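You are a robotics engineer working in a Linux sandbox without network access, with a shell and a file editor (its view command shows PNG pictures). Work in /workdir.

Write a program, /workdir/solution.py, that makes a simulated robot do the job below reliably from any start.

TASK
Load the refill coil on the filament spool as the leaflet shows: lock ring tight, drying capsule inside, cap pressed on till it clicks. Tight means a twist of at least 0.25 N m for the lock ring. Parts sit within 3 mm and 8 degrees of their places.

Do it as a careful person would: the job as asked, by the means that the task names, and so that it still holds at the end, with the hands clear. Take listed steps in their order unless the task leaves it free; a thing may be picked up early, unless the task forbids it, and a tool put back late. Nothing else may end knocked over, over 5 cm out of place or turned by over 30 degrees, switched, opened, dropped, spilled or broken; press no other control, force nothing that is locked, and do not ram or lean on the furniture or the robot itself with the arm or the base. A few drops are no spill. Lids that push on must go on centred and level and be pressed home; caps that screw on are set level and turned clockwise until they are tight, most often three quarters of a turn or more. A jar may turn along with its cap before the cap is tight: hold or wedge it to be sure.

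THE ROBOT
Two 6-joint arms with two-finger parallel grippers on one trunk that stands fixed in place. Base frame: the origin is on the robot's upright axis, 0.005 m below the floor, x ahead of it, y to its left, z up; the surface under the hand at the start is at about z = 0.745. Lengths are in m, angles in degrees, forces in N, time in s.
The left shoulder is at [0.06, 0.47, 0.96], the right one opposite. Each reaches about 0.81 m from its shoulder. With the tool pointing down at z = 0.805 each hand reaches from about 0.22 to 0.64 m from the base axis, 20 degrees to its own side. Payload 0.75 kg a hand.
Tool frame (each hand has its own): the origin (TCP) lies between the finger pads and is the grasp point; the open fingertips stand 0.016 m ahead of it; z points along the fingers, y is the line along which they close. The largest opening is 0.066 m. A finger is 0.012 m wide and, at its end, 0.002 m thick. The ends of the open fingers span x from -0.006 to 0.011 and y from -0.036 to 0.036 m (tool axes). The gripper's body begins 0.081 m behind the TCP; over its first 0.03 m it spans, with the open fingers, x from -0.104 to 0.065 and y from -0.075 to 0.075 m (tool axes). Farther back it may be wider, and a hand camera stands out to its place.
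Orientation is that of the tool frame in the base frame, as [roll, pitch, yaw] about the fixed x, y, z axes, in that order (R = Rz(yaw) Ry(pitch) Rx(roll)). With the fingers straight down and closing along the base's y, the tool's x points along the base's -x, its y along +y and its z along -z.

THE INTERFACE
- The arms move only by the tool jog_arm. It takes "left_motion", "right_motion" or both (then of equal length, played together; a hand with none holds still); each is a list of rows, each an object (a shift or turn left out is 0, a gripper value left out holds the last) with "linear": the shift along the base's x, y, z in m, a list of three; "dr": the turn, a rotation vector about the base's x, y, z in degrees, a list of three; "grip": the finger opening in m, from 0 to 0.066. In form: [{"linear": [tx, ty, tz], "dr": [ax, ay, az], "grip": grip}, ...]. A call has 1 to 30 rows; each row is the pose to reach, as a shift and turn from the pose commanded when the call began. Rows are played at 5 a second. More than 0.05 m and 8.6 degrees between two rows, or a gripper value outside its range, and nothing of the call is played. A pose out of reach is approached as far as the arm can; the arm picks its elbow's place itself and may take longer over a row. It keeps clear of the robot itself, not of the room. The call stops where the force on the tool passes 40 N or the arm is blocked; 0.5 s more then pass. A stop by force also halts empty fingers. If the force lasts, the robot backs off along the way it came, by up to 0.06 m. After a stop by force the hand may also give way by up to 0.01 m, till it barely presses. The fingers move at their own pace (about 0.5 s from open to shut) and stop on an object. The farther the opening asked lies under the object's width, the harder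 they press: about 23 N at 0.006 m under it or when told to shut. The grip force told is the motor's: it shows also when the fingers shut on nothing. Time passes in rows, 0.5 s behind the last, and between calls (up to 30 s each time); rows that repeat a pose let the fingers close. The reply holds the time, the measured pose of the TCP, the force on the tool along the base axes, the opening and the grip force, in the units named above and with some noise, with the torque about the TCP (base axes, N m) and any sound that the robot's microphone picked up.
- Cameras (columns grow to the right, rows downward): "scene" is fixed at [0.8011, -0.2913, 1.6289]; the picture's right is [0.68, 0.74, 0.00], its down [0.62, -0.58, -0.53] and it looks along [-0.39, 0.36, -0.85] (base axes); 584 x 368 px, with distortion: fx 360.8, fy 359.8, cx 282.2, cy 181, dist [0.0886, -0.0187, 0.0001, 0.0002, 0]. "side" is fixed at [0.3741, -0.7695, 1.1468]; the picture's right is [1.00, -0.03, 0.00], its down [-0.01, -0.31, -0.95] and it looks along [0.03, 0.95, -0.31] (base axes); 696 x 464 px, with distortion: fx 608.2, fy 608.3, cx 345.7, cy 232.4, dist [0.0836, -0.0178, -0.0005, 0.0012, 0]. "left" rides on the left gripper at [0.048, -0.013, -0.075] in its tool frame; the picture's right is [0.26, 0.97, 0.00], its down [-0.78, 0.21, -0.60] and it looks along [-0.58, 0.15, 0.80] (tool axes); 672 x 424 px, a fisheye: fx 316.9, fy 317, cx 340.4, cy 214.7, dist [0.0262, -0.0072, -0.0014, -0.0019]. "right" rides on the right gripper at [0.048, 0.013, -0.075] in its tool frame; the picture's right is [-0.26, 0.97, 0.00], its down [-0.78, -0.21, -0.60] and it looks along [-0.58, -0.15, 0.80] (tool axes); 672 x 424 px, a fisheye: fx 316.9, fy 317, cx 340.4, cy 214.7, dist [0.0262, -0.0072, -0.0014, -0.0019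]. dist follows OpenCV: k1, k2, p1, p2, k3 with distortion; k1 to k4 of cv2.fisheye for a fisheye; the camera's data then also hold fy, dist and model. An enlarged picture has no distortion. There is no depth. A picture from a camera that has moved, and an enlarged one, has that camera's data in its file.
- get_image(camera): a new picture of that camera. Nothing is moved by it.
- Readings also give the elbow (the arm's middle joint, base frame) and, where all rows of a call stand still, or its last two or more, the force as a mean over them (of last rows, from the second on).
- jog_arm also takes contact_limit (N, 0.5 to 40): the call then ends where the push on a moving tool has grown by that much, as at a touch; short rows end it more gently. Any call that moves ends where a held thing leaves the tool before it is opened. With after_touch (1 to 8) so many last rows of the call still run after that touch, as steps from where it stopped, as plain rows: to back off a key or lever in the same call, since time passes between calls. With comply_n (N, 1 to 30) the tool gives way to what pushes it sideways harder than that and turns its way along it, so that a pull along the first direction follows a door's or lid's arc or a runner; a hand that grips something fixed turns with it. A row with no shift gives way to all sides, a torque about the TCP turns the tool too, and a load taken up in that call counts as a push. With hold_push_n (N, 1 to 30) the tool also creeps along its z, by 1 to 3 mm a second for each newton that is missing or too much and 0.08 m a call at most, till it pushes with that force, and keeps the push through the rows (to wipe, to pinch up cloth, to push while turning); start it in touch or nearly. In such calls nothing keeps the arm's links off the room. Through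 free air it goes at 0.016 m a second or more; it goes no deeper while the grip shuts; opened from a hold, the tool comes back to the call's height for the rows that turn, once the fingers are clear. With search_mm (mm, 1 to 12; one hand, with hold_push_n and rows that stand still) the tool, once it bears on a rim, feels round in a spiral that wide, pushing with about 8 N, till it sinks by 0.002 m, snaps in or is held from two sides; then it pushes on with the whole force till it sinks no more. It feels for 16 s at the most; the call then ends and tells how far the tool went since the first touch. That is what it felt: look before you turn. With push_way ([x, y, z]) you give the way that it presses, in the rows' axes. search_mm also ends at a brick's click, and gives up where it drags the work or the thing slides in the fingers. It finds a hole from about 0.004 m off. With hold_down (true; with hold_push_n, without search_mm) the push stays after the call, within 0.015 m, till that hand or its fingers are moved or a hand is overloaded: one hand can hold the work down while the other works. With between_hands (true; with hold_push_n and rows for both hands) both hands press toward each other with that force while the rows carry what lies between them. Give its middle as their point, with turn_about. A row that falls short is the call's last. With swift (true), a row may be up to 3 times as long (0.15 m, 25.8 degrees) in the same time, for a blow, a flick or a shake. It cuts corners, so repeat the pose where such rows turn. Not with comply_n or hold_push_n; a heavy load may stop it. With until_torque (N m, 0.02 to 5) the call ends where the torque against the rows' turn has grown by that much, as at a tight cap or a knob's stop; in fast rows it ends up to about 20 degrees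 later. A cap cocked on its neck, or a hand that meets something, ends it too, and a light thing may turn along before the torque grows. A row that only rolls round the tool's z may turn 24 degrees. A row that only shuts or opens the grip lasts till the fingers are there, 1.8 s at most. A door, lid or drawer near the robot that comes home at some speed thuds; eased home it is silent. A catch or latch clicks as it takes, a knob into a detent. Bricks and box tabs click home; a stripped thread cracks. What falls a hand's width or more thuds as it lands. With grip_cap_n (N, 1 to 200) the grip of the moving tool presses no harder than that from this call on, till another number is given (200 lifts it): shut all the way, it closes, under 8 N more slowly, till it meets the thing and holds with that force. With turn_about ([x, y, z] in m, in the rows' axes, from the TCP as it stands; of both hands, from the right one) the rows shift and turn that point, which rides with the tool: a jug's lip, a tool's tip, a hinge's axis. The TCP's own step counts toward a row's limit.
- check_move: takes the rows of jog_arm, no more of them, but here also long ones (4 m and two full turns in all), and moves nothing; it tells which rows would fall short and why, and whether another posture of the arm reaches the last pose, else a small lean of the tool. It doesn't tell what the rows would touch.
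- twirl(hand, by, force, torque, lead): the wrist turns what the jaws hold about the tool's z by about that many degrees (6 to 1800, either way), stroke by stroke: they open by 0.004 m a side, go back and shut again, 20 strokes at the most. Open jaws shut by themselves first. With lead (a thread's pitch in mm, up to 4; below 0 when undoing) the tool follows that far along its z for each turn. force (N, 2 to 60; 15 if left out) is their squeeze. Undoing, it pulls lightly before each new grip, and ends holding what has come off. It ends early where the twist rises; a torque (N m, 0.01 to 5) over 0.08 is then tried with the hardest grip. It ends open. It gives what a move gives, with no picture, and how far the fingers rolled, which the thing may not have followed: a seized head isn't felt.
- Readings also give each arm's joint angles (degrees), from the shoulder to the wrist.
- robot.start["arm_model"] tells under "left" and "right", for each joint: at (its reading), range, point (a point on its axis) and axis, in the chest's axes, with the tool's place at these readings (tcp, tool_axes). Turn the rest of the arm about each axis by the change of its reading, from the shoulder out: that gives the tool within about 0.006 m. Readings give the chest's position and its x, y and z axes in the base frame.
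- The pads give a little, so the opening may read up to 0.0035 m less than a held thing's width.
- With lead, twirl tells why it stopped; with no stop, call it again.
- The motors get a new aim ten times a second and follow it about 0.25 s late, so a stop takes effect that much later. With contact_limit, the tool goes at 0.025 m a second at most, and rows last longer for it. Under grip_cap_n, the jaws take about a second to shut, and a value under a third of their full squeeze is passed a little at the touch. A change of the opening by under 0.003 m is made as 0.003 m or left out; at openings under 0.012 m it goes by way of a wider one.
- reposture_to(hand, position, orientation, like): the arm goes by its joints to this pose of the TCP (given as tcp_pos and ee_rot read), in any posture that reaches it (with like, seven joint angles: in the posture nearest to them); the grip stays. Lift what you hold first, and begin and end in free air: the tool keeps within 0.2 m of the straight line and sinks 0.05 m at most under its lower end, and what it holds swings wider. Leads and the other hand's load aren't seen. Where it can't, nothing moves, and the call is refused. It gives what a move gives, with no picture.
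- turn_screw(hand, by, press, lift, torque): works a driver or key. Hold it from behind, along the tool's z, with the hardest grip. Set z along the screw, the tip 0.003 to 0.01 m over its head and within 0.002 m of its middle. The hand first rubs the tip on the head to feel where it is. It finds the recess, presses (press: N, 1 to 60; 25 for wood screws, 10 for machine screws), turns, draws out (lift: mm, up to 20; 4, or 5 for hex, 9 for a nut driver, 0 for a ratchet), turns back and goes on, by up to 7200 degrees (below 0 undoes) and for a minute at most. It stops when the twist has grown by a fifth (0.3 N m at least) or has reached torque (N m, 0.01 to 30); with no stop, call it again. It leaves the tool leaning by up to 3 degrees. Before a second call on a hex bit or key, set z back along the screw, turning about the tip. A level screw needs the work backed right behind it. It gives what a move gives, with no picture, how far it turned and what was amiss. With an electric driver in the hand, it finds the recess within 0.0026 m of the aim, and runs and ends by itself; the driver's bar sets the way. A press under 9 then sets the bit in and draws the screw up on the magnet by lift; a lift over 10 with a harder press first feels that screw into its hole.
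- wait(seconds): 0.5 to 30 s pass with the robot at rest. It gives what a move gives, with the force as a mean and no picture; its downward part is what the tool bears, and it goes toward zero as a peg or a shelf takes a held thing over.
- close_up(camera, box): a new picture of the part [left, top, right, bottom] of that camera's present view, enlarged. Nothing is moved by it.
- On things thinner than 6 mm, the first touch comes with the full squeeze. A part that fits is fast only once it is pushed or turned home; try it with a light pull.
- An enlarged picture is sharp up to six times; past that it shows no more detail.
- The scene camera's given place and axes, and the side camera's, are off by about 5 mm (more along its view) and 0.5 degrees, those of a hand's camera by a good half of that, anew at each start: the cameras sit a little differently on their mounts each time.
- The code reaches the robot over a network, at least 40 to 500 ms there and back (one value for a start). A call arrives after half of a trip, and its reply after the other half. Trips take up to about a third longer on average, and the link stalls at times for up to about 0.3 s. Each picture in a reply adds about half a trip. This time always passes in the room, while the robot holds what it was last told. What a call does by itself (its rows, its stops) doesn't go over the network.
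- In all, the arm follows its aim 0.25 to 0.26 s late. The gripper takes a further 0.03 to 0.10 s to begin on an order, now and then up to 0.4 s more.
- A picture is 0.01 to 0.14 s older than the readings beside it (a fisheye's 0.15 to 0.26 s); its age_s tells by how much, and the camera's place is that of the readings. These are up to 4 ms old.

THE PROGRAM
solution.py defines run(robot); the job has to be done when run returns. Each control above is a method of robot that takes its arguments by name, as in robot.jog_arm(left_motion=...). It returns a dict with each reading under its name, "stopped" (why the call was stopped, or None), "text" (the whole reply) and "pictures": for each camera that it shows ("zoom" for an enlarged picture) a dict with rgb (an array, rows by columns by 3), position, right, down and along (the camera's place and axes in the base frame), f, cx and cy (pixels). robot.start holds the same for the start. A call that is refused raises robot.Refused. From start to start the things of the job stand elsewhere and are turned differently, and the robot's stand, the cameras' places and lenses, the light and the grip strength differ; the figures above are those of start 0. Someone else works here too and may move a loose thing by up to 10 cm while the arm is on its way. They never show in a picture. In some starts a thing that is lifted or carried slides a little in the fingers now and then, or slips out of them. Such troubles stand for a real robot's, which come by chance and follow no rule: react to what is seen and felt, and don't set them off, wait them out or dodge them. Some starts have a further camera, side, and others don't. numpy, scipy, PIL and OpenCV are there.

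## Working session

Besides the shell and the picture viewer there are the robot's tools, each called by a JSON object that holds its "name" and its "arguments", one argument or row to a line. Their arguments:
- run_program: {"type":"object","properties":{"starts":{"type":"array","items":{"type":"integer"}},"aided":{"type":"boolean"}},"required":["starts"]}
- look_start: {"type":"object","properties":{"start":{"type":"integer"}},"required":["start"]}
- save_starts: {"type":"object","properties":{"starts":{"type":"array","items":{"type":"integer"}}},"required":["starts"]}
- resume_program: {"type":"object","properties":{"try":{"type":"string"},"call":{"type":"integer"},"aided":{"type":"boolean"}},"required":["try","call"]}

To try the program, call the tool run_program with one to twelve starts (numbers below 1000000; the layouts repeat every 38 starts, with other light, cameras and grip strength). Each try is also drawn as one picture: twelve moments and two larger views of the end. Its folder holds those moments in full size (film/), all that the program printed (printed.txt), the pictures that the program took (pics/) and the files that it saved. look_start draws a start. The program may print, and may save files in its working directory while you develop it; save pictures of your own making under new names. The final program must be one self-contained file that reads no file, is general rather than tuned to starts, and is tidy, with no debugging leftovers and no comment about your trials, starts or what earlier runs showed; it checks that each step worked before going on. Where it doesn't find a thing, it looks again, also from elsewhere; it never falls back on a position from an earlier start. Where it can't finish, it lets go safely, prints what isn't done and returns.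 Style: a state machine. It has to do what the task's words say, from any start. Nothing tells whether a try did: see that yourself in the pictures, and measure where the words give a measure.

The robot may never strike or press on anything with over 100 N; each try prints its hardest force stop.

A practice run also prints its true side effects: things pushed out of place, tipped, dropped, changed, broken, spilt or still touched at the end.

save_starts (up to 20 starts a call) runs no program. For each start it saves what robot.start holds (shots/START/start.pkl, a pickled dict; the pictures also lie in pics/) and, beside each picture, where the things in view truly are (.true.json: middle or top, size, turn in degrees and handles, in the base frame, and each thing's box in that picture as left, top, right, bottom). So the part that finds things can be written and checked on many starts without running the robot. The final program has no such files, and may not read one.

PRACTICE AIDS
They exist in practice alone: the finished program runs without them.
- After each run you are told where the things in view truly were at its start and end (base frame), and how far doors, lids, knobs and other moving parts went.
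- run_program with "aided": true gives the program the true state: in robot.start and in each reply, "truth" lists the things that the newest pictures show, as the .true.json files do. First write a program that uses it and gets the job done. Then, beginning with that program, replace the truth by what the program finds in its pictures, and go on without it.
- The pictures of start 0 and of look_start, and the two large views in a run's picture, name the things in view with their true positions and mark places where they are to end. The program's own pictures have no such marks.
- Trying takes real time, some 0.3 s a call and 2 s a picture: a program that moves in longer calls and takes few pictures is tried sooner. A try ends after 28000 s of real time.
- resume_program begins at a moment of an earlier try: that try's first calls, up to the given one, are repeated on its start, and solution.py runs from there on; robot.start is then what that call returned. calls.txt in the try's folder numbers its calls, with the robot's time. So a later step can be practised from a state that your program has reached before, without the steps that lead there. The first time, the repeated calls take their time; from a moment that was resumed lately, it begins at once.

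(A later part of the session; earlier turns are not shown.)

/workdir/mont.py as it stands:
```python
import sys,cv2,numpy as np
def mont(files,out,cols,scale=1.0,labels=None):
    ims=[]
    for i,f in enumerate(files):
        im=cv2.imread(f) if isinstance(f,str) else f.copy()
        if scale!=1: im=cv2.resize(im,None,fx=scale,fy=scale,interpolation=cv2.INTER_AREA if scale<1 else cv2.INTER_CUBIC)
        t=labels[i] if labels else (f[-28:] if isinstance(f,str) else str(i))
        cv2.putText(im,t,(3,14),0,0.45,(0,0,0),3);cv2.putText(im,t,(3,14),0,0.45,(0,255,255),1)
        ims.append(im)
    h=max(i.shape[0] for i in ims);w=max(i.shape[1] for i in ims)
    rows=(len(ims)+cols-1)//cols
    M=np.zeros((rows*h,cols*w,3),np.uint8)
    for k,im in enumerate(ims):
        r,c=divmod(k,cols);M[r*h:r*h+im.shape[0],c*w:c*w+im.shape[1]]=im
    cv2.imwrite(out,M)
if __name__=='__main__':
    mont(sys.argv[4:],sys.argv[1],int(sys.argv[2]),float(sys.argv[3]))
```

View /workdir/tmp/m1.png

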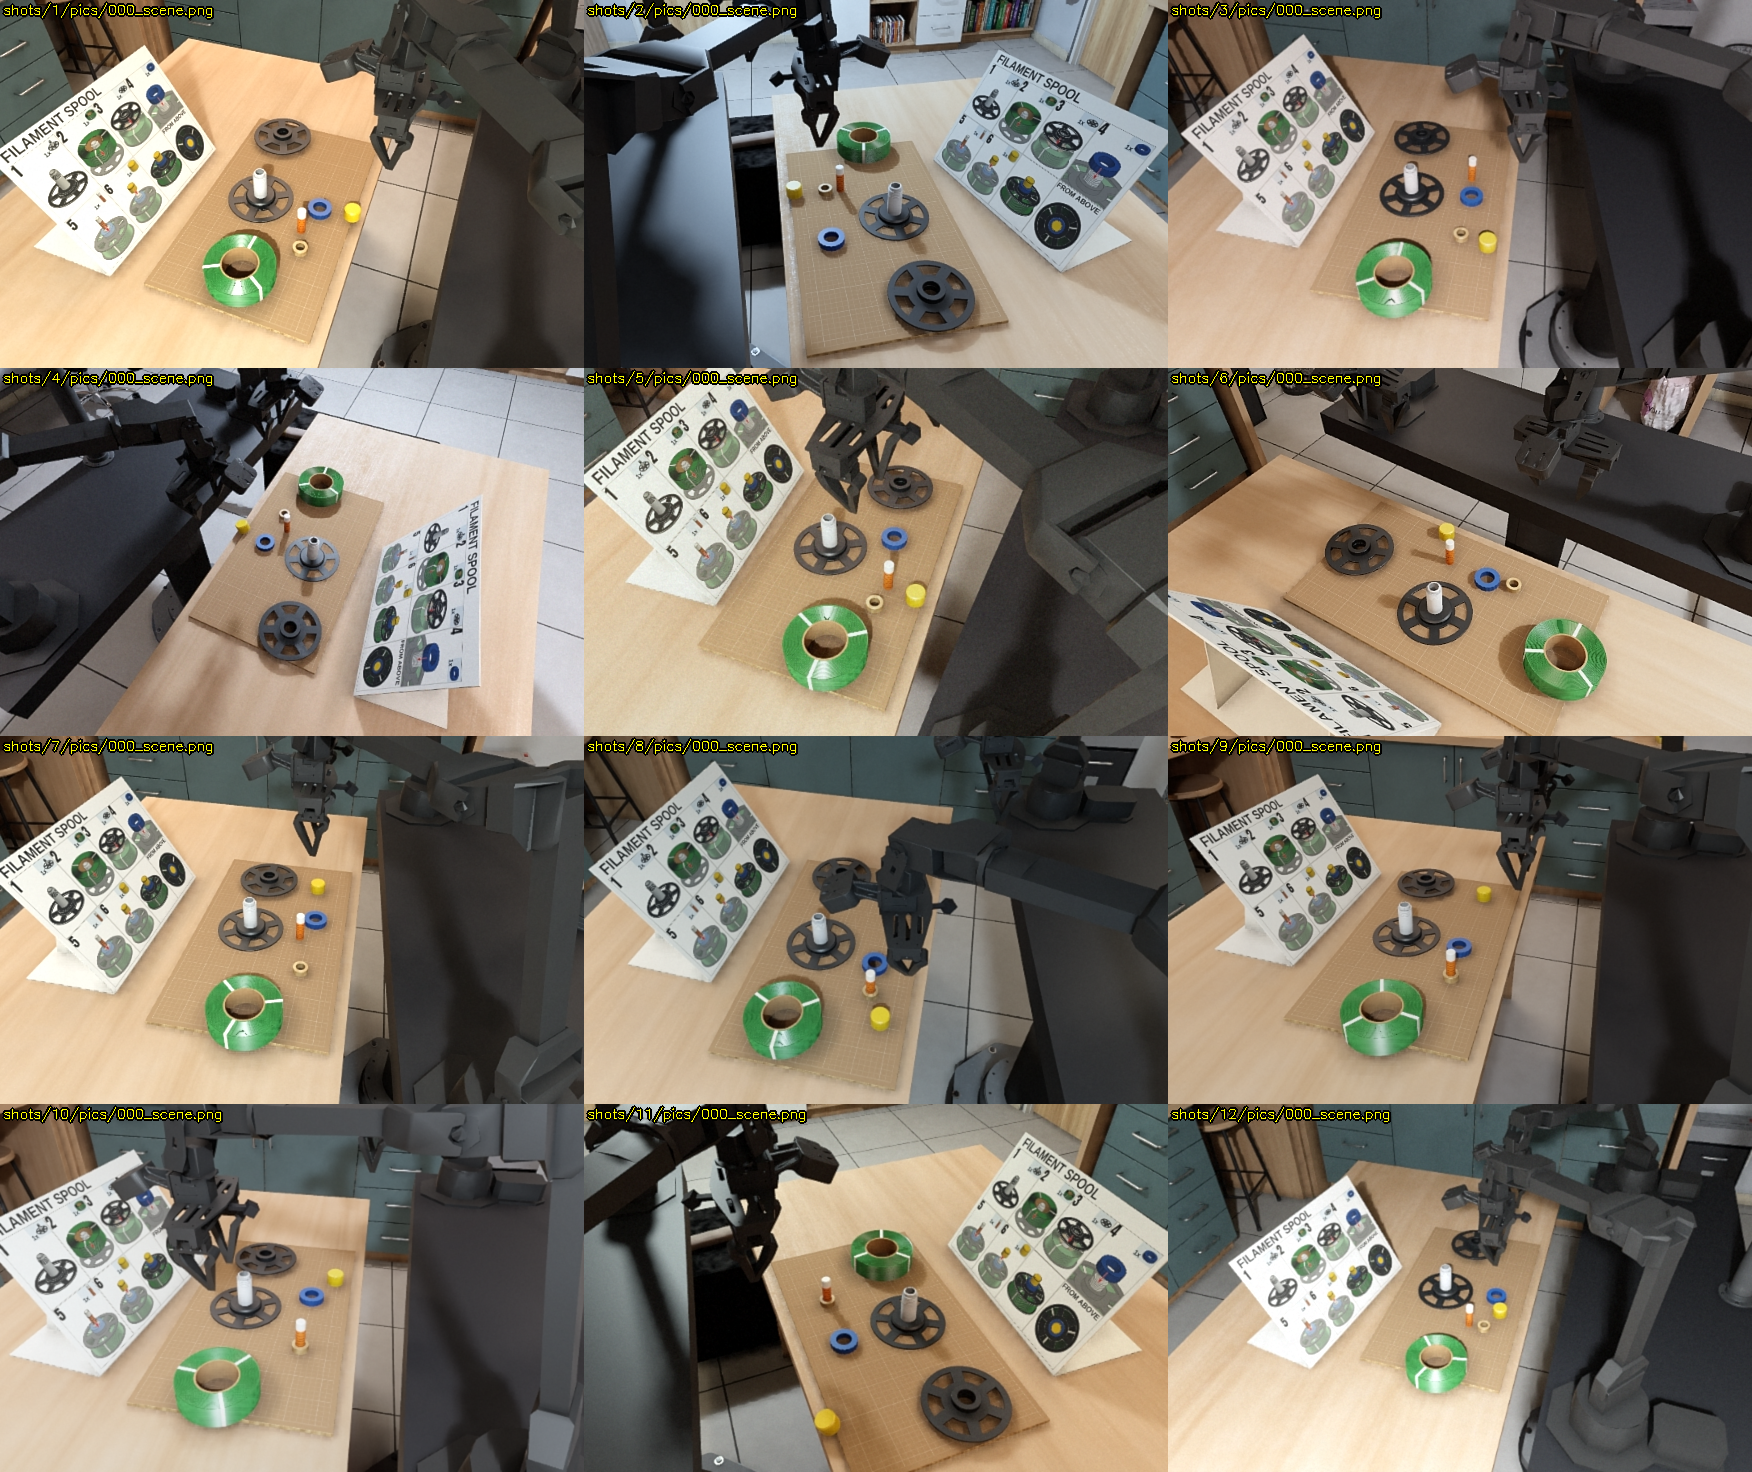

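View /workdir/tmp/m2.png

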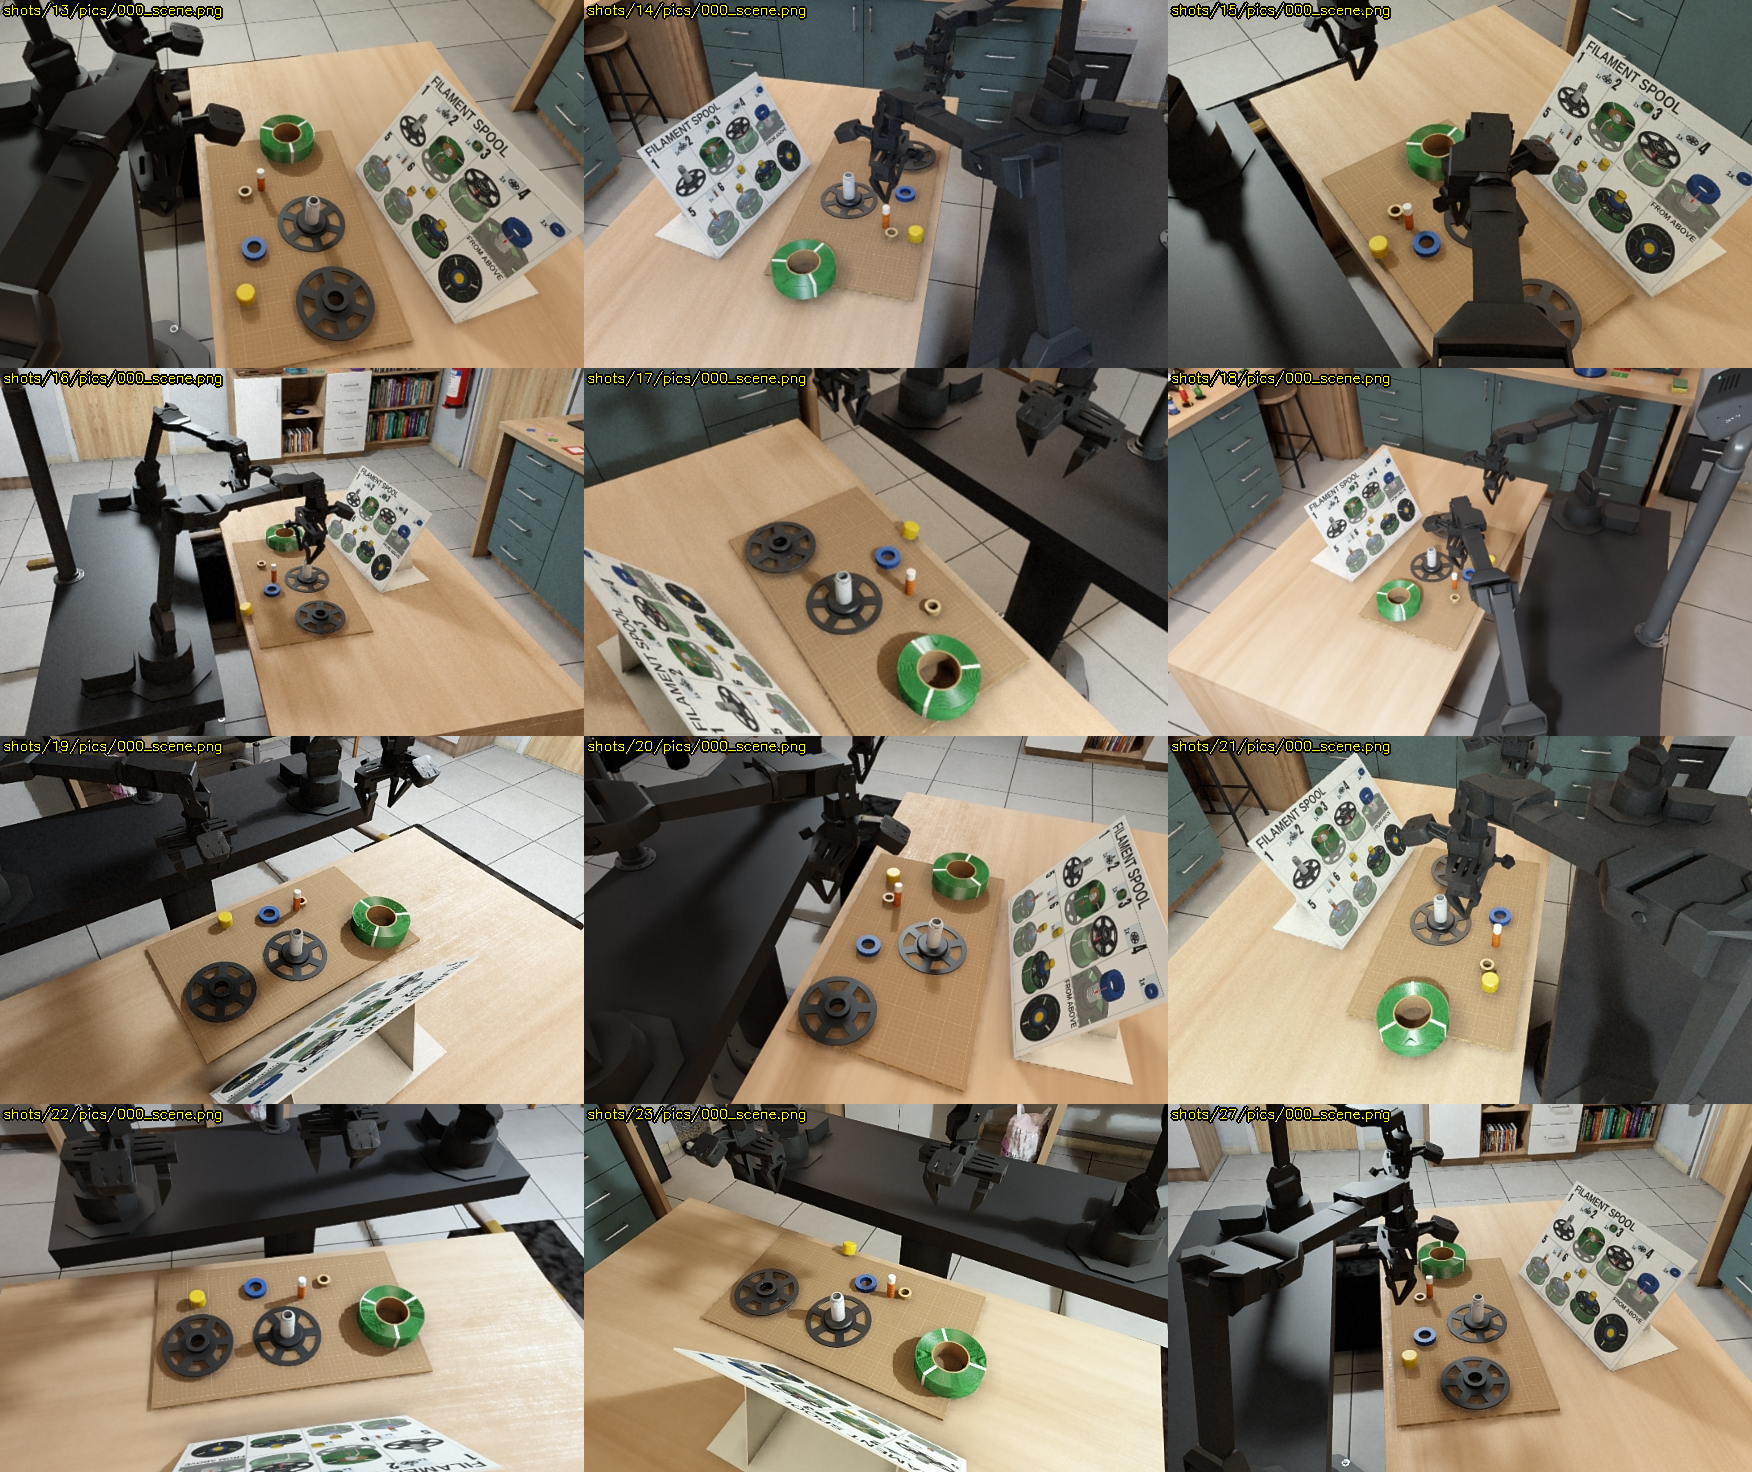

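View /workdir/tmp/m3.png

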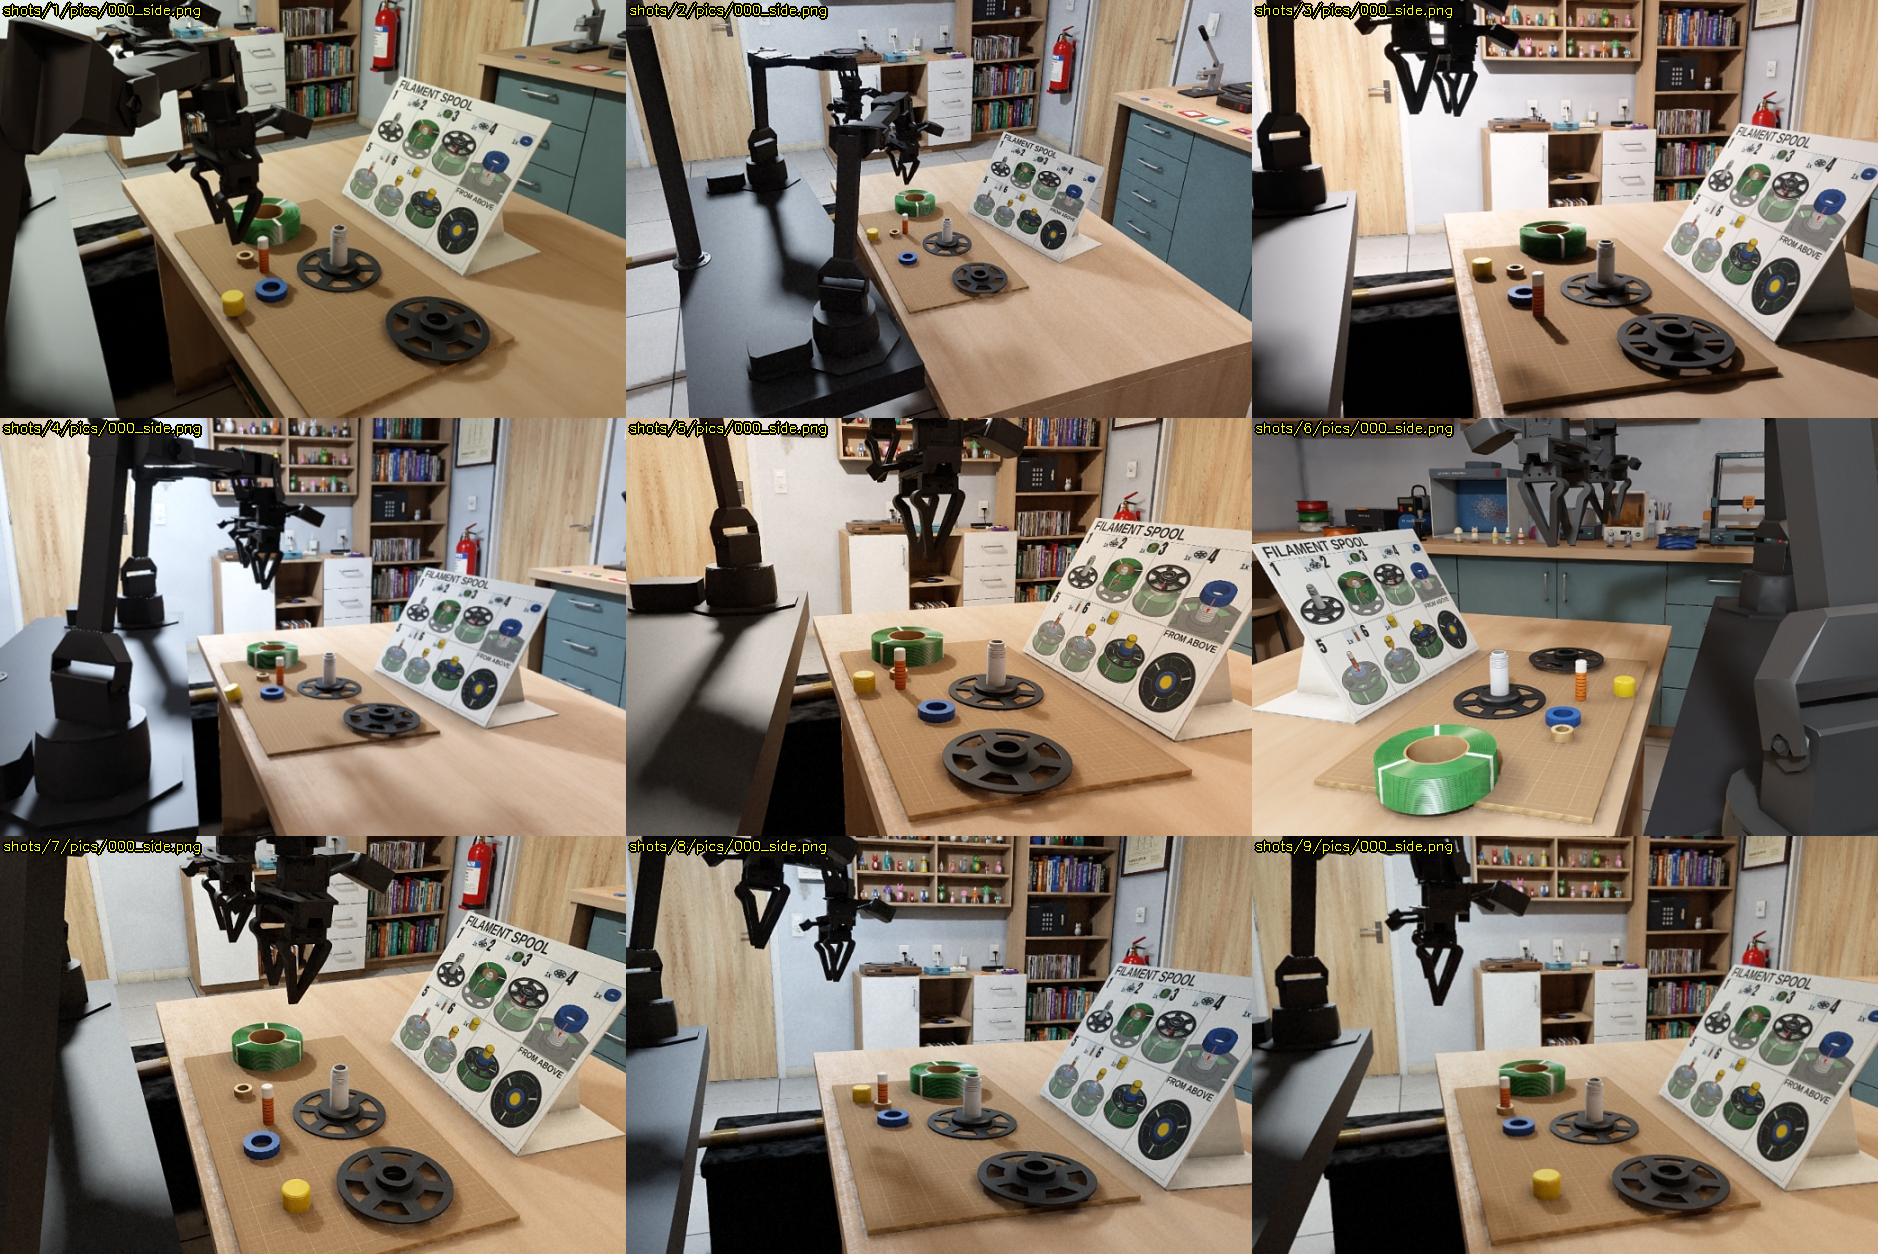

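```bash
cd /workdir && cat > solution.py <<'E'
import numpy as np, cv2, pickle
def run(robot):
    print([m for m in dir(robot) if not m.startswith('_')])
    s=robot.start
    print(s.keys())
    print(s['truth'])
    def cu(cam,box,name):
        r=robot.close_up(camera=cam,box=box)
        p=r['pictures']['zoom']
        print(name,{k:v for k,v in p.items() if k!='rgb'},p['rgb'].shape, r['text'][:300])
        cv2.imwrite(name+'.png',p['rgb'][...,::-1])
        pickle.dump(r,open(name+'.pkl','wb'))
    cu('side',[435,105,696,365],'leaf')
    cu('side',[470,130,620,250],'leaf1')
    cu('side',[560,150,696,280],'leaf2')
    cu('side',[440,190,620,310],'leaf3')
    cu('side',[350,235,475,335],'spool')
    cu('side',[340,330,505,430],'flange')
    cu('side',[245,250,380,345],'small')
    cu('side',[260,215,365,285],'coil')
E
```

```text
(no output)
```

{"name": "run_program", "arguments": {
  "starts": [5],
  "aided": true
}}

```text
start 5: the program ran to its end; ended at 2 s after 8 calls; force stops 0; side effects: none; picture: runs/003_start5/film.png
truly, at the start (base frame, m): refill coil middle [0.374, 0.356, 0.766], turned -171.0 degrees; spool flange middle [0.438, -0.091, 0.758], turned 95.0 degrees; drying capsule middle [0.341, 0.181, 0.78], turned 129.0 degrees; lock ring middle [0.381, 0.065, 0.753], turned -90.0 degrees; stem cap middle [0.283, 0.186, 0.759], turned -95.0 degrees; work board middle [0.446, 0.135, 0.749], turned -83.0 degrees; spool half middle [0.491, 0.141, 0.788], turned -83.0 degrees
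truly, at the end (base frame, m): refill coil middle [0.374, 0.356, 0.766], turned -171.0 degrees; spool flange middle [0.438, -0.091, 0.758], turned 95.0 degrees; drying capsule middle [0.341, 0.181, 0.78], turned 129.0 degrees; lock ring middle [0.381, 0.065, 0.753], turned -90.0 degrees; stem cap middle [0.283, 0.186, 0.759], turned -95.0 degrees; work board middle [0.446, 0.135, 0.749], turned -83.0 degrees; spool half middle [0.491, 0.141, 0.788], turned -83.0 degrees
.15, 0.084], 'yaw': -83.0, 'tilt': 0, 'foot_top_z': [0.746, 0.83]}]
leaf {'position': array([ 0.2543, -0.662 ,  1.0685]), 'right': array([ 0.9851, -0.1718,  0.    ]), 'down': array([-0.0435, -0.2495, -0.9674]), 'along': array([ 0.1662,  0.953 , -0.2533]), 'f': 1081.9, 'cx': 75.9, 'cy': 225.1, 'age_s': 0.022} (460, 696, 3) 1.78 times; it has an f, cx and cy of its own
leaf1 {'position': array([ 0.2543, -0.662 ,  1.0685]), 'right': array([ 0.9851, -0.1718,  0.    ]), 'down': array([-0.0435, -0.2495, -0.9674]), 'along': array([ 0.1662,  0.953 , -0.2533]), 'f': 2346.0, 'cx': -410.2, 'cy': 392.1, 'age_s': 0.052} (460, 696, 3) 3.86 times; it has an f, cx and cy of its own
leaf2 {'position': array([ 0.2543, -0.662 ,  1.0685]), 'right': array([ 0.9851, -0.1718,  0.    ]), 'down': array([-0.0435, -0.2495, -0.9674]), 'along': array([ 0.1662,  0.953 , -0.2533]), 'f': 2176.7, 'cx': -551.5, 'cy': 291.1, 'age_s': 0.048} (460, 696, 3) 3.58 times; it has an f, cx and cy of its own
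leaf3 {'position': array([ 0.2543, -0.662 ,  1.0685]), 'right': array([ 0.9851, -0.1718,  0.    ]), 'down': array([-0.0435, -0.2495, -0.9674]), 'along': array([ 0.1662,  0.953 , -0.2533]), 'f': 2338.1, 'cx': -351.0, 'cy': 162.5, 'age_s': 0.045} (460, 696, 3) 3.84 times; it has an f, cx and cy of its own
spool {'position': array([ 0.2543, -0.662 ,  1.0685]), 'right': array([ 0.9851, -0.1718,  0.    ]), 'down': array([-0.0435, -0.2495, -0.9674]), 'along': array([ 0.1662,  0.953 , -0.2533]), 'f': 2805.1, 'cx': 41.3, 'cy': -12.2, 'age_s': 0.051} (460, 696, 3) 4.61 times; it has an f, cx and cy of its own
flange {'position': array([ 0.2543, -0.662 ,  1.0685]), 'right': array([ 0.9851, -0.1718,  0.    ]), 'down': array([-0.0435, -0.2495, -0.9674]), 'along': array([ 0.1662,  0.953 , -0.2533]), 'f': 2585.7, 'cx': 24.4, 'cy': -392.6, 'age_s': 0.024} (460, 696, 3) 4.25 times; it has an f, cx and cy of its own
small {'position': array([ 0.2543, -0.662 ,  1.0685]), 'right': array([ 0.9851, -0.1718,  0.    ]), 'down': array([-0.0435, -0.2495, -0.9674]), 'along': array([ 0.1662,  0.953 , -0.2533]), 'f': 2951.9, 'cx': 508.7, 'cy': -85.4, 'age_s': 0.054} (460, 696, 3) 4.85 times; it has an f, cx and cy of its own
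coil {'position': array([ 0.2543, -0.662 ,  1.0685]), 'right': array([ 0.9851, -0.1718,  0.    ]), 'down': array([-0.0435, -0.2495, -0.9674]), 'along': array([ 0.1662,  0.953 , -0.2533]), 'f': 3997.6, 'cx': 566.0, 'cy': 114.4, 'age_s': 0.027} (460, 696, 3) 6.57 times; it has an f, cx and cy of its own
```

```bash
cd /workdir && ls -R runs/003_start5; head -c 1500 runs/003_start5/printed.txt; cat runs/003_start5/calls.txt; cd runs/003_start5; python3 ../../mont.py ../../tmp/m1.png 2 1 leaf.png leaf1.png leaf2.png leaf3.png; python3 ../../mont.py ../../tmp/m2.png 2 1.3 spool.png flange.png small.png coil.png
```

```text
runs/003_start5:
calls.txt
coil.pkl
coil.png
film
film.png
flange.pkl
flange.png
leaf.pkl
leaf.png
leaf1.pkl
leaf1.png
leaf2.pkl
leaf2.png
leaf3.pkl
leaf3.png
pics
printed.txt
small.pkl
small.png
solution.py
spool.pkl
spool.png

runs/003_start5/film:
00_0s.png
01_0s.png
02_0s.png
03_0s.png
04_0s.png
05_0s.png
06_2s.png
07_2s.png
08_2s.png
09_2s.png
10_2s.png
11_2s.png

runs/003_start5/pics:
000_left.json
000_left.png
000_right.json
000_right.png
000_scene.json
000_scene.png
000_side.json
000_side.png
001_zoom.json
001_zoom.png
002_zoom.json
002_zoom.png
003_zoom.json
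003_zoom.png
004_zoom.json
004_zoom.png
005_zoom.json
005_zoom.png
006_zoom.json
006_zoom.png
007_zoom.json
007_zoom.png
008_zoom.json
008_zoom.png
['Refused', 'start']
dict_keys(['stopped', 'text', 'time', 'left_tcp_pos', 'left_ee_rot', 'left_force', 'left_ft_torque', 'left_grip_width', 'left_finger_force', 'left_joint angles', 'left_elbow', 'right_tcp_pos', 'right_ee_rot', 'right_force', 'right_ft_torque', 'right_grip_width', 'right_finger_force', 'right_joint angles', 'right_elbow', 'chest position', 'chest axes', 'truth', 'pictures', 'arm_model'])
[{'name': 'refill coil', 'centre': [0.374, 0.356, 0.766], 'size': [0.141, 0.139, 0.041], 'yaw': -171.0, 'tilt': 0, 'foot_top_z': [0.746, 0.787]}, {'name': 'spool flange', 'centre': [0.438, -0.091, 0.758], 'size': [0.152, 0.15, 0.024], 'yaw': 95.0, 'tilt': 0, 'foot_top_z': [0.746, 0.77]}, {'name': 'drying capsule', 'centre': [0.341, 0.181, 0.78], 'size': [0.018, 0.018, 0.068], 'yaw': 129.0, 'tilt': 0, 'foot_top_z': [0.746, 0.814]}, {'name': 'lock ring', 'centre': [0.381, 0.065, 0.753], 'size': [0.054, 0.054, 0.014], 'yaw': -90.0, 'tilt': 0, 'foot_top_z': [0.746, 0.76]}, {'name': 'stem cap', 'centre': [0.283, 0.186, 0.759], 'size': [0.036, 0.036, 0.027], 'yaw': -95.0, 'tilt': 0, 'foot_top_z': [0.746, 0.773]}, {'name': 'work board', 'centre': [0.446, 0.135, 0.749], 'size': [0.58, 0.34, 0.022], 'yaw': -83.0, 'tilt': 0, 'foot_top_z': [0.738, 0.76]}, {'name': 'spool half', 'centre': [0.491, 0.141, 0.788], 'size': [0.152, 0.15, 0.084], 'yaw': -83.0, 'tilt': 0, 'foot_top_z': [0.746, 0.83]}]
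leaf {'position': array([ 0.2543, -0.662 ,  1.0685]), 'right': array([ 0.9851, -0.1718,  0. 1 0.1 s close_up
2 0.3 s close_up
3 0.6 s close_up
4 0.8 s close_up
5 1.0 s close_up
6 1.3 s close_up
7 1.5 s close_up
8 1.8 s close_up
```

View /workdir/tmp/m1.png

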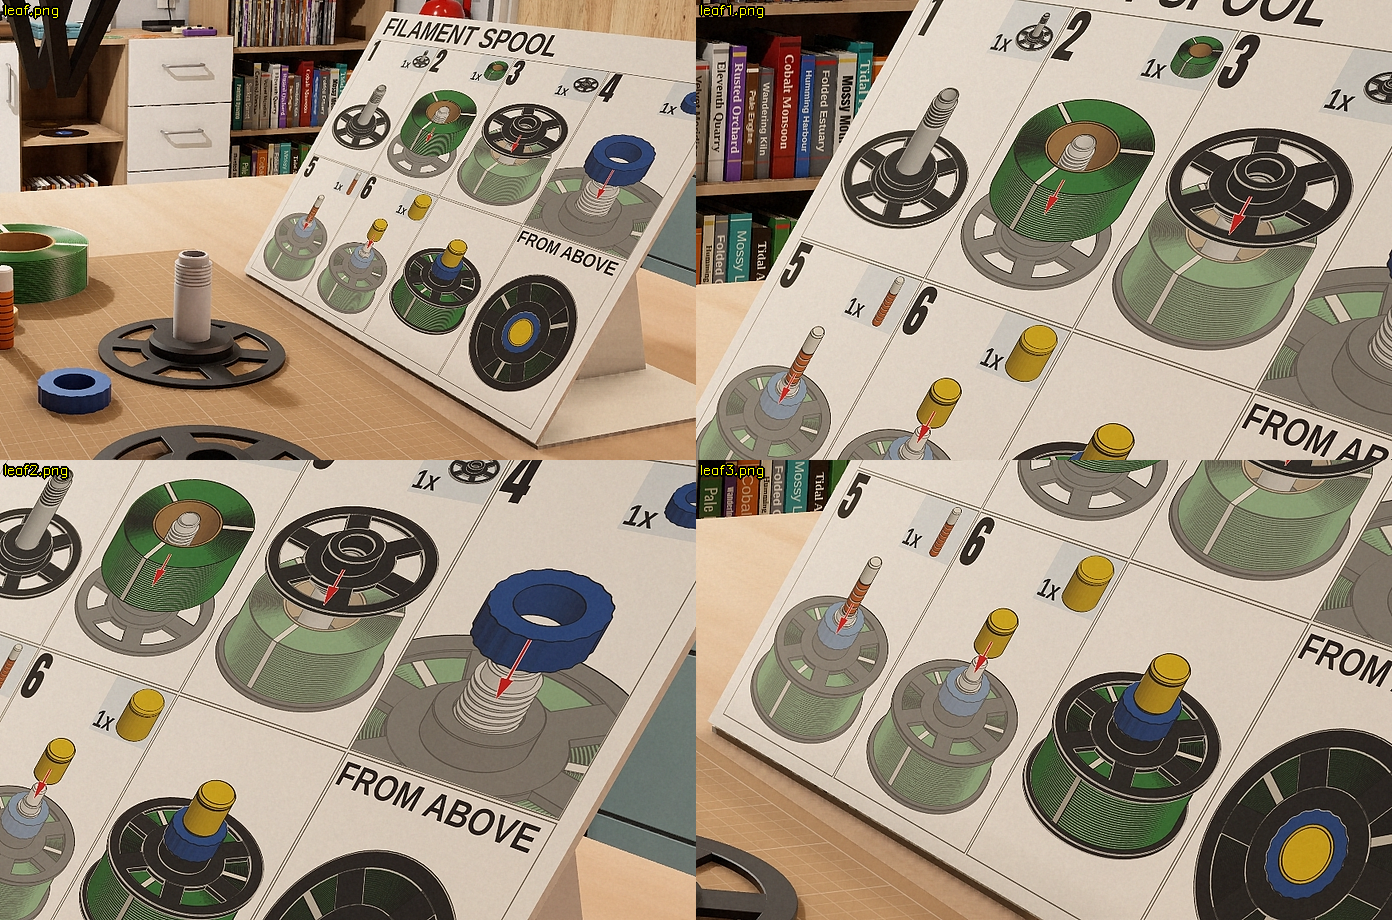

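View /workdir/tmp/m2.png

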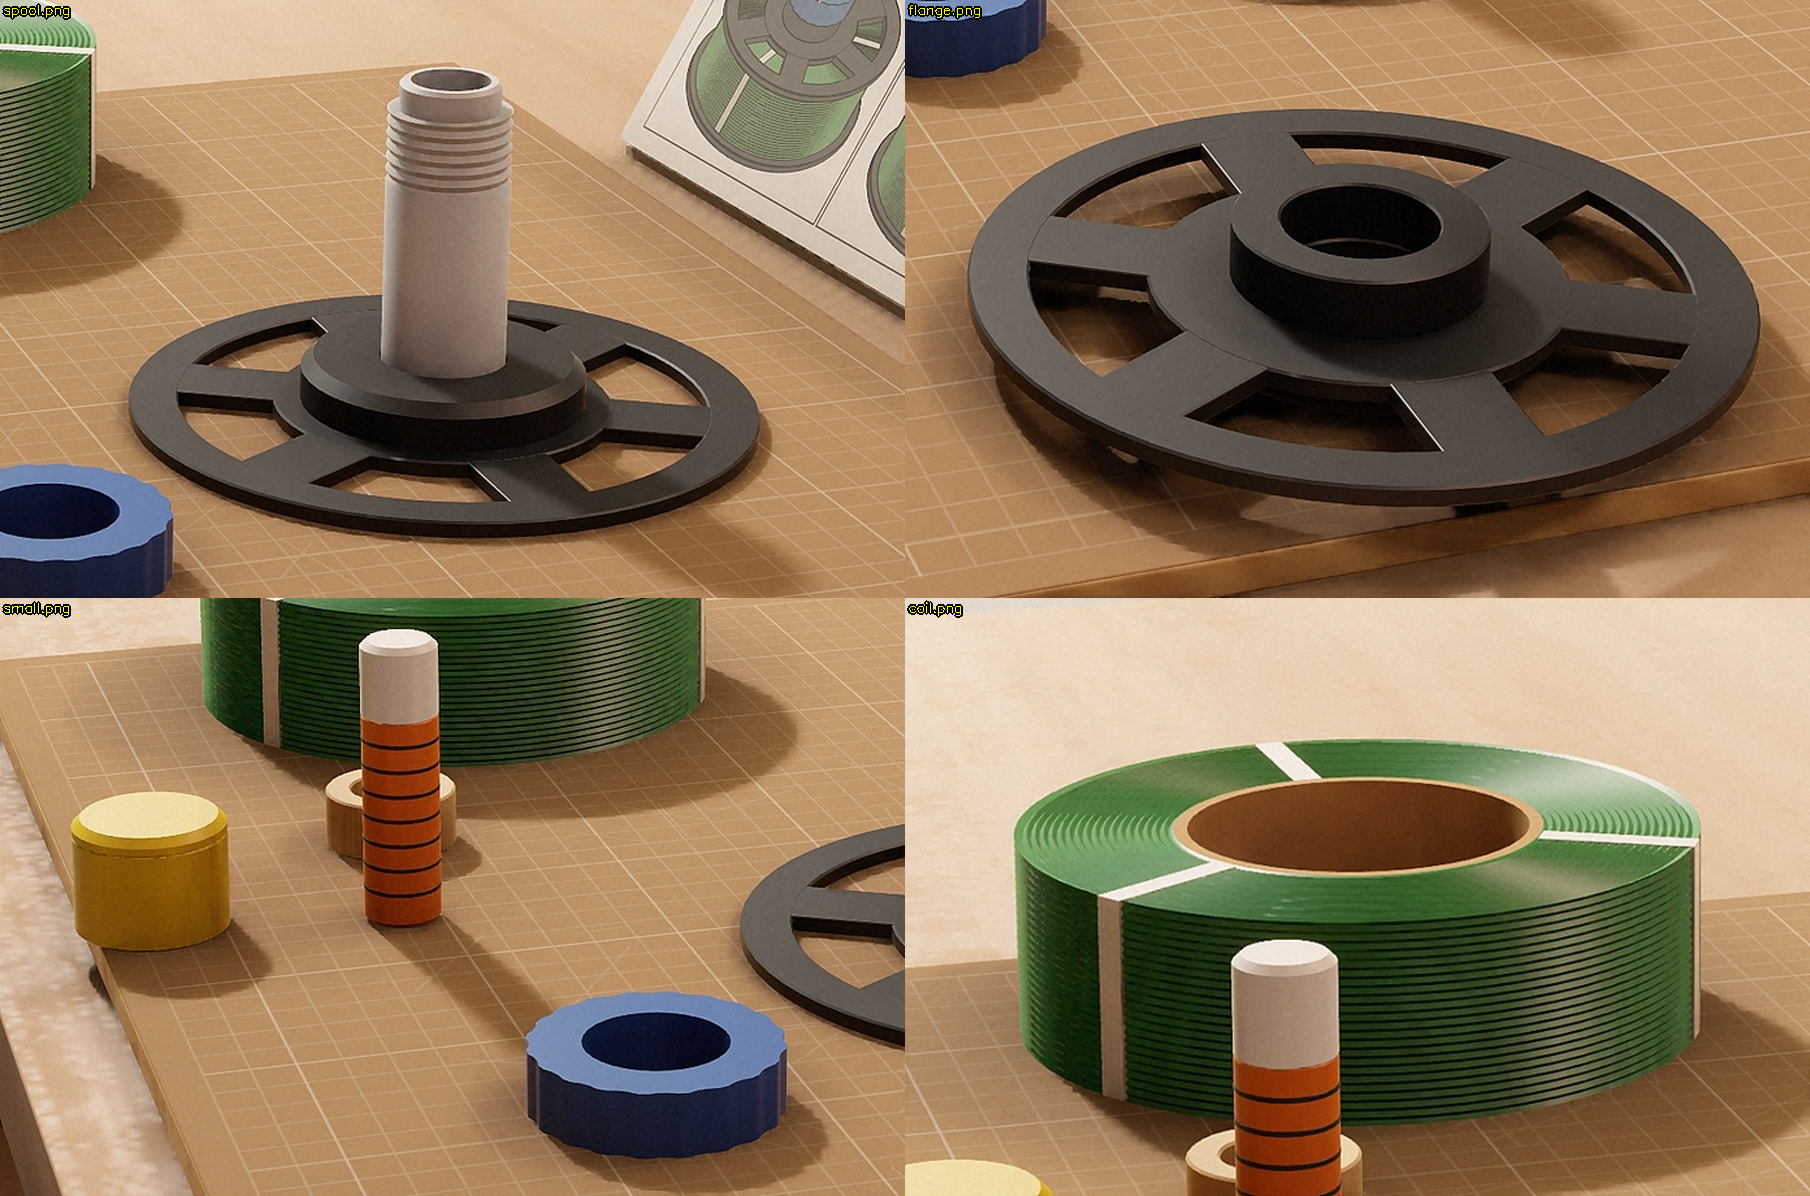

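```bash
cd /workdir && cat > solution.py <<'E'
import numpy as np, cv2, pickle, time
from scipy.spatial.transform import Rotation as Rot
def run(robot):
    s=robot.start
    log=[]
    def show(r,tag):
        print(tag,r['time'],r['stopped'],list(r.get('pictures',{})),[ (k,r[k]) for k in r if k.startswith('right')])
    def mv(hand,lin,dr=(0,0,0),grip=None,n=None,**kw):
        lin=np.array(lin,float);dr=np.array(dr,float)
        n=n or int(max(1,np.ceil(np.linalg.norm(lin)/0.03),np.ceil(np.linalg.norm(dr)/6)))
        rows=[{'linear':list(lin*(i+1)/n),'dr':list(dr*(i+1)/n)} for i in range(n)]
        if grip is not None:
            for r in rows:r['grip']=grip
        t=time.time()
        r=robot.jog_arm(**{hand+'_motion':rows},**kw)
        show(r,'mv %s %s %.1fs'%(lin,dr,time.time()-t))
        return r
    r=mv('right',[0.08,0.12,-0.06])
    print(r['text'],r.keys())
    t=time.time();r=robot.get_image(camera='right');print(time.time()-t,r['text'],r.keys())
    t=time.time();r=robot.close_up(camera='right',box=[200,50,500,250]);print(time.time()-t,r['text'],r.keys())
    r=robot.get_image(camera='side')
    r=robot.close_up(camera='side',box=[280,70,480,230])
    r=robot.get_image(camera='scene')
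    for i in range(6): mv('right',[0.001,0,0])
    for i in range(6): mv('right',[-0.001,0,0])
    for i in range(6): mv('right',[0,0,0.002])
    for i in range(6): mv('right',[0,0,-0.002])
    show(robot.wait(seconds=2),'wait')
    mv('right',[0,0,0],[0,0,90])
    r=robot.close_up(camera='side',box=[280,70,480,230])
    r=robot.get_image(camera='right')
    mv('right',[0,0,0],grip=0.035)
    r=robot.close_up(camera='side',box=[280,70,480,230])
    r=robot.get_image(camera='right')
    mv('right',[0,0,0],grip=0.0)
    r=robot.get_image(camera='right')
    r=robot.check_move(right_motion=[{'linear':[0.3,0.3,0]}]);print(r)
E
```

```text
(no output)
```

{"name": "run_program", "arguments": {
  "starts": [5],
  "aided": true
}}

```text
start 5: the program ran to its end; ended at 33 s after 40 calls; force stops 0; side effects: none; picture: runs/004_start5/film.png
truly, at the start (base frame, m): refill coil middle [0.374, 0.356, 0.766], turned -171.0 degrees; spool flange middle [0.438, -0.091, 0.758], turned 95.0 degrees; drying capsule middle [0.341, 0.181, 0.78], turned 129.0 degrees; lock ring middle [0.381, 0.065, 0.753], turned -90.0 degrees; stem cap middle [0.283, 0.186, 0.759], turned -95.0 degrees; work board middle [0.446, 0.135, 0.749], turned -83.0 degrees; spool half middle [0.491, 0.141, 0.788], turned -83.0 degrees
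truly, at the end (base frame, m): refill coil middle [0.374, 0.356, 0.766], turned -171.0 degrees; spool flange middle [0.438, -0.091, 0.758], turned 95.0 degrees; drying capsule middle [0.341, 0.181, 0.78], turned 129.0 degrees; lock ring middle [0.381, 0.065, 0.753], turned -90.0 degrees; stem cap middle [0.283, 0.186, 0.759], turned -95.0 degrees; work board middle [0.446, 0.135, 0.749], turned -83.0 degrees; spool half middle [0.491, 0.141, 0.788], turned -83.0 degrees; spool leaflet middle [0.738, 0.169, 0.87], turned -81.0 degrees
l's z of", [210.0, -140.0])]
mv [0. 0. 0.] [0. 0. 0.] 0.6s 31.3 None [] [('right_tcp_pos', [0.371, -0.0078, 0.982]), ('right_ee_rot', [179.0, -0.7, -89.9]), ('right_force', [1.8, 2.9, 1.0]), ('right_mean force', [0.23, 0.4, 0.63]), ('right_ft_torque', [-0.09, 0.09, 0.01]), ('right_grip_width', 0.035), ('right_finger_force', 0.1), ('right_joint angles', [55.9, 52.1, 0.0, 21.5, 0.4, 107.6, -34.1]), ('right_elbow', [0.213, -0.2442, 1.097]), ("right joints allow a turn about the tool's z of", [210.0, -140.0])]
mv [0. 0. 0.] [0. 0. 0.] 0.6s 32.8 None [] [('right_tcp_pos', [0.371, -0.0078, 0.982]), ('right_ee_rot', [179.0, -0.7, -89.9]), ('right_force', [-2.3, -3.0, 0.0]), ('right_mean force', [-0.81, -1.14, -0.3]), ('right_ft_torque', [0.11, -0.06, -0.03]), ('right_grip_width', 0.0), ('right_finger_force', 25.9), ('right_joint angles', [55.9, 52.0, 0.0, 21.7, 0.4, 107.5, -34.1]), ('right_elbow', [0.213, -0.244, 1.0981]), ("right joints allow a turn about the tool's z of", [210.0, -140.0])]
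{'stopped': None, 'text': 'right hand would fall short: row 1 (row 1: the arm is stretched; short by 0.422 m and 0.0 degrees; no clear posture reaches the last pose from here)', 'right hand would fall short': 'row 1 (row 1: the arm is stretched; short by 0.422 m and 0.0 degrees; no clear posture reaches the last pose from here)', 'truth': [{'name': 'refill coil', 'centre': [0.374, 0.356, 0.766], 'size': [0.141, 0.139, 0.041], 'yaw': -171.0, 'tilt': 0, 'foot_top_z': [0.746, 0.787]}, {'name': 'spool flange', 'centre': [0.438, -0.091, 0.758], 'size': [0.152, 0.15, 0.024], 'yaw': 95.0, 'tilt': 0, 'foot_top_z': [0.746, 0.77]}, {'name': 'drying capsule', 'centre': [0.341, 0.181, 0.78], 'size': [0.018, 0.018, 0.068], 'yaw': 129.0, 'tilt': 0, 'foot_top_z': [0.746, 0.814]}, {'name': 'lock ring', 'centre': [0.381, 0.065, 0.753], 'size': [0.054, 0.054, 0.014], 'yaw': -90.0, 'tilt': 0, 'foot_top_z': [0.746, 0.76]}, {'name': 'stem cap', 'centre': [0.283, 0.186, 0.759], 'size': [0.036, 0.036, 0.027], 'yaw': -95.0, 'tilt': 0, 'foot_top_z': [0.746, 0.773]}, {'name': 'work board', 'centre': [0.446, 0.135, 0.749], 'size': [0.58, 0.34, 0.022], 'yaw': -83.0, 'tilt': 0, 'foot_top_z': [0.738, 0.76]}, {'name': 'spool half', 'centre': [0.491, 0.141, 0.788], 'size': [0.152, 0.15, 0.084], 'yaw': -83.0, 'tilt': 0, 'foot_top_z': [0.746, 0.83]}, {'name': 'spool leaflet', 'centre': [0.738, 0.169, 0.87], 'size': [0.42, 0.193, 0.265], 'yaw': -81.0, 'tilt': 0, 'foot_top_z': [0.738, 1.003]}], 'pictures': {}}
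```

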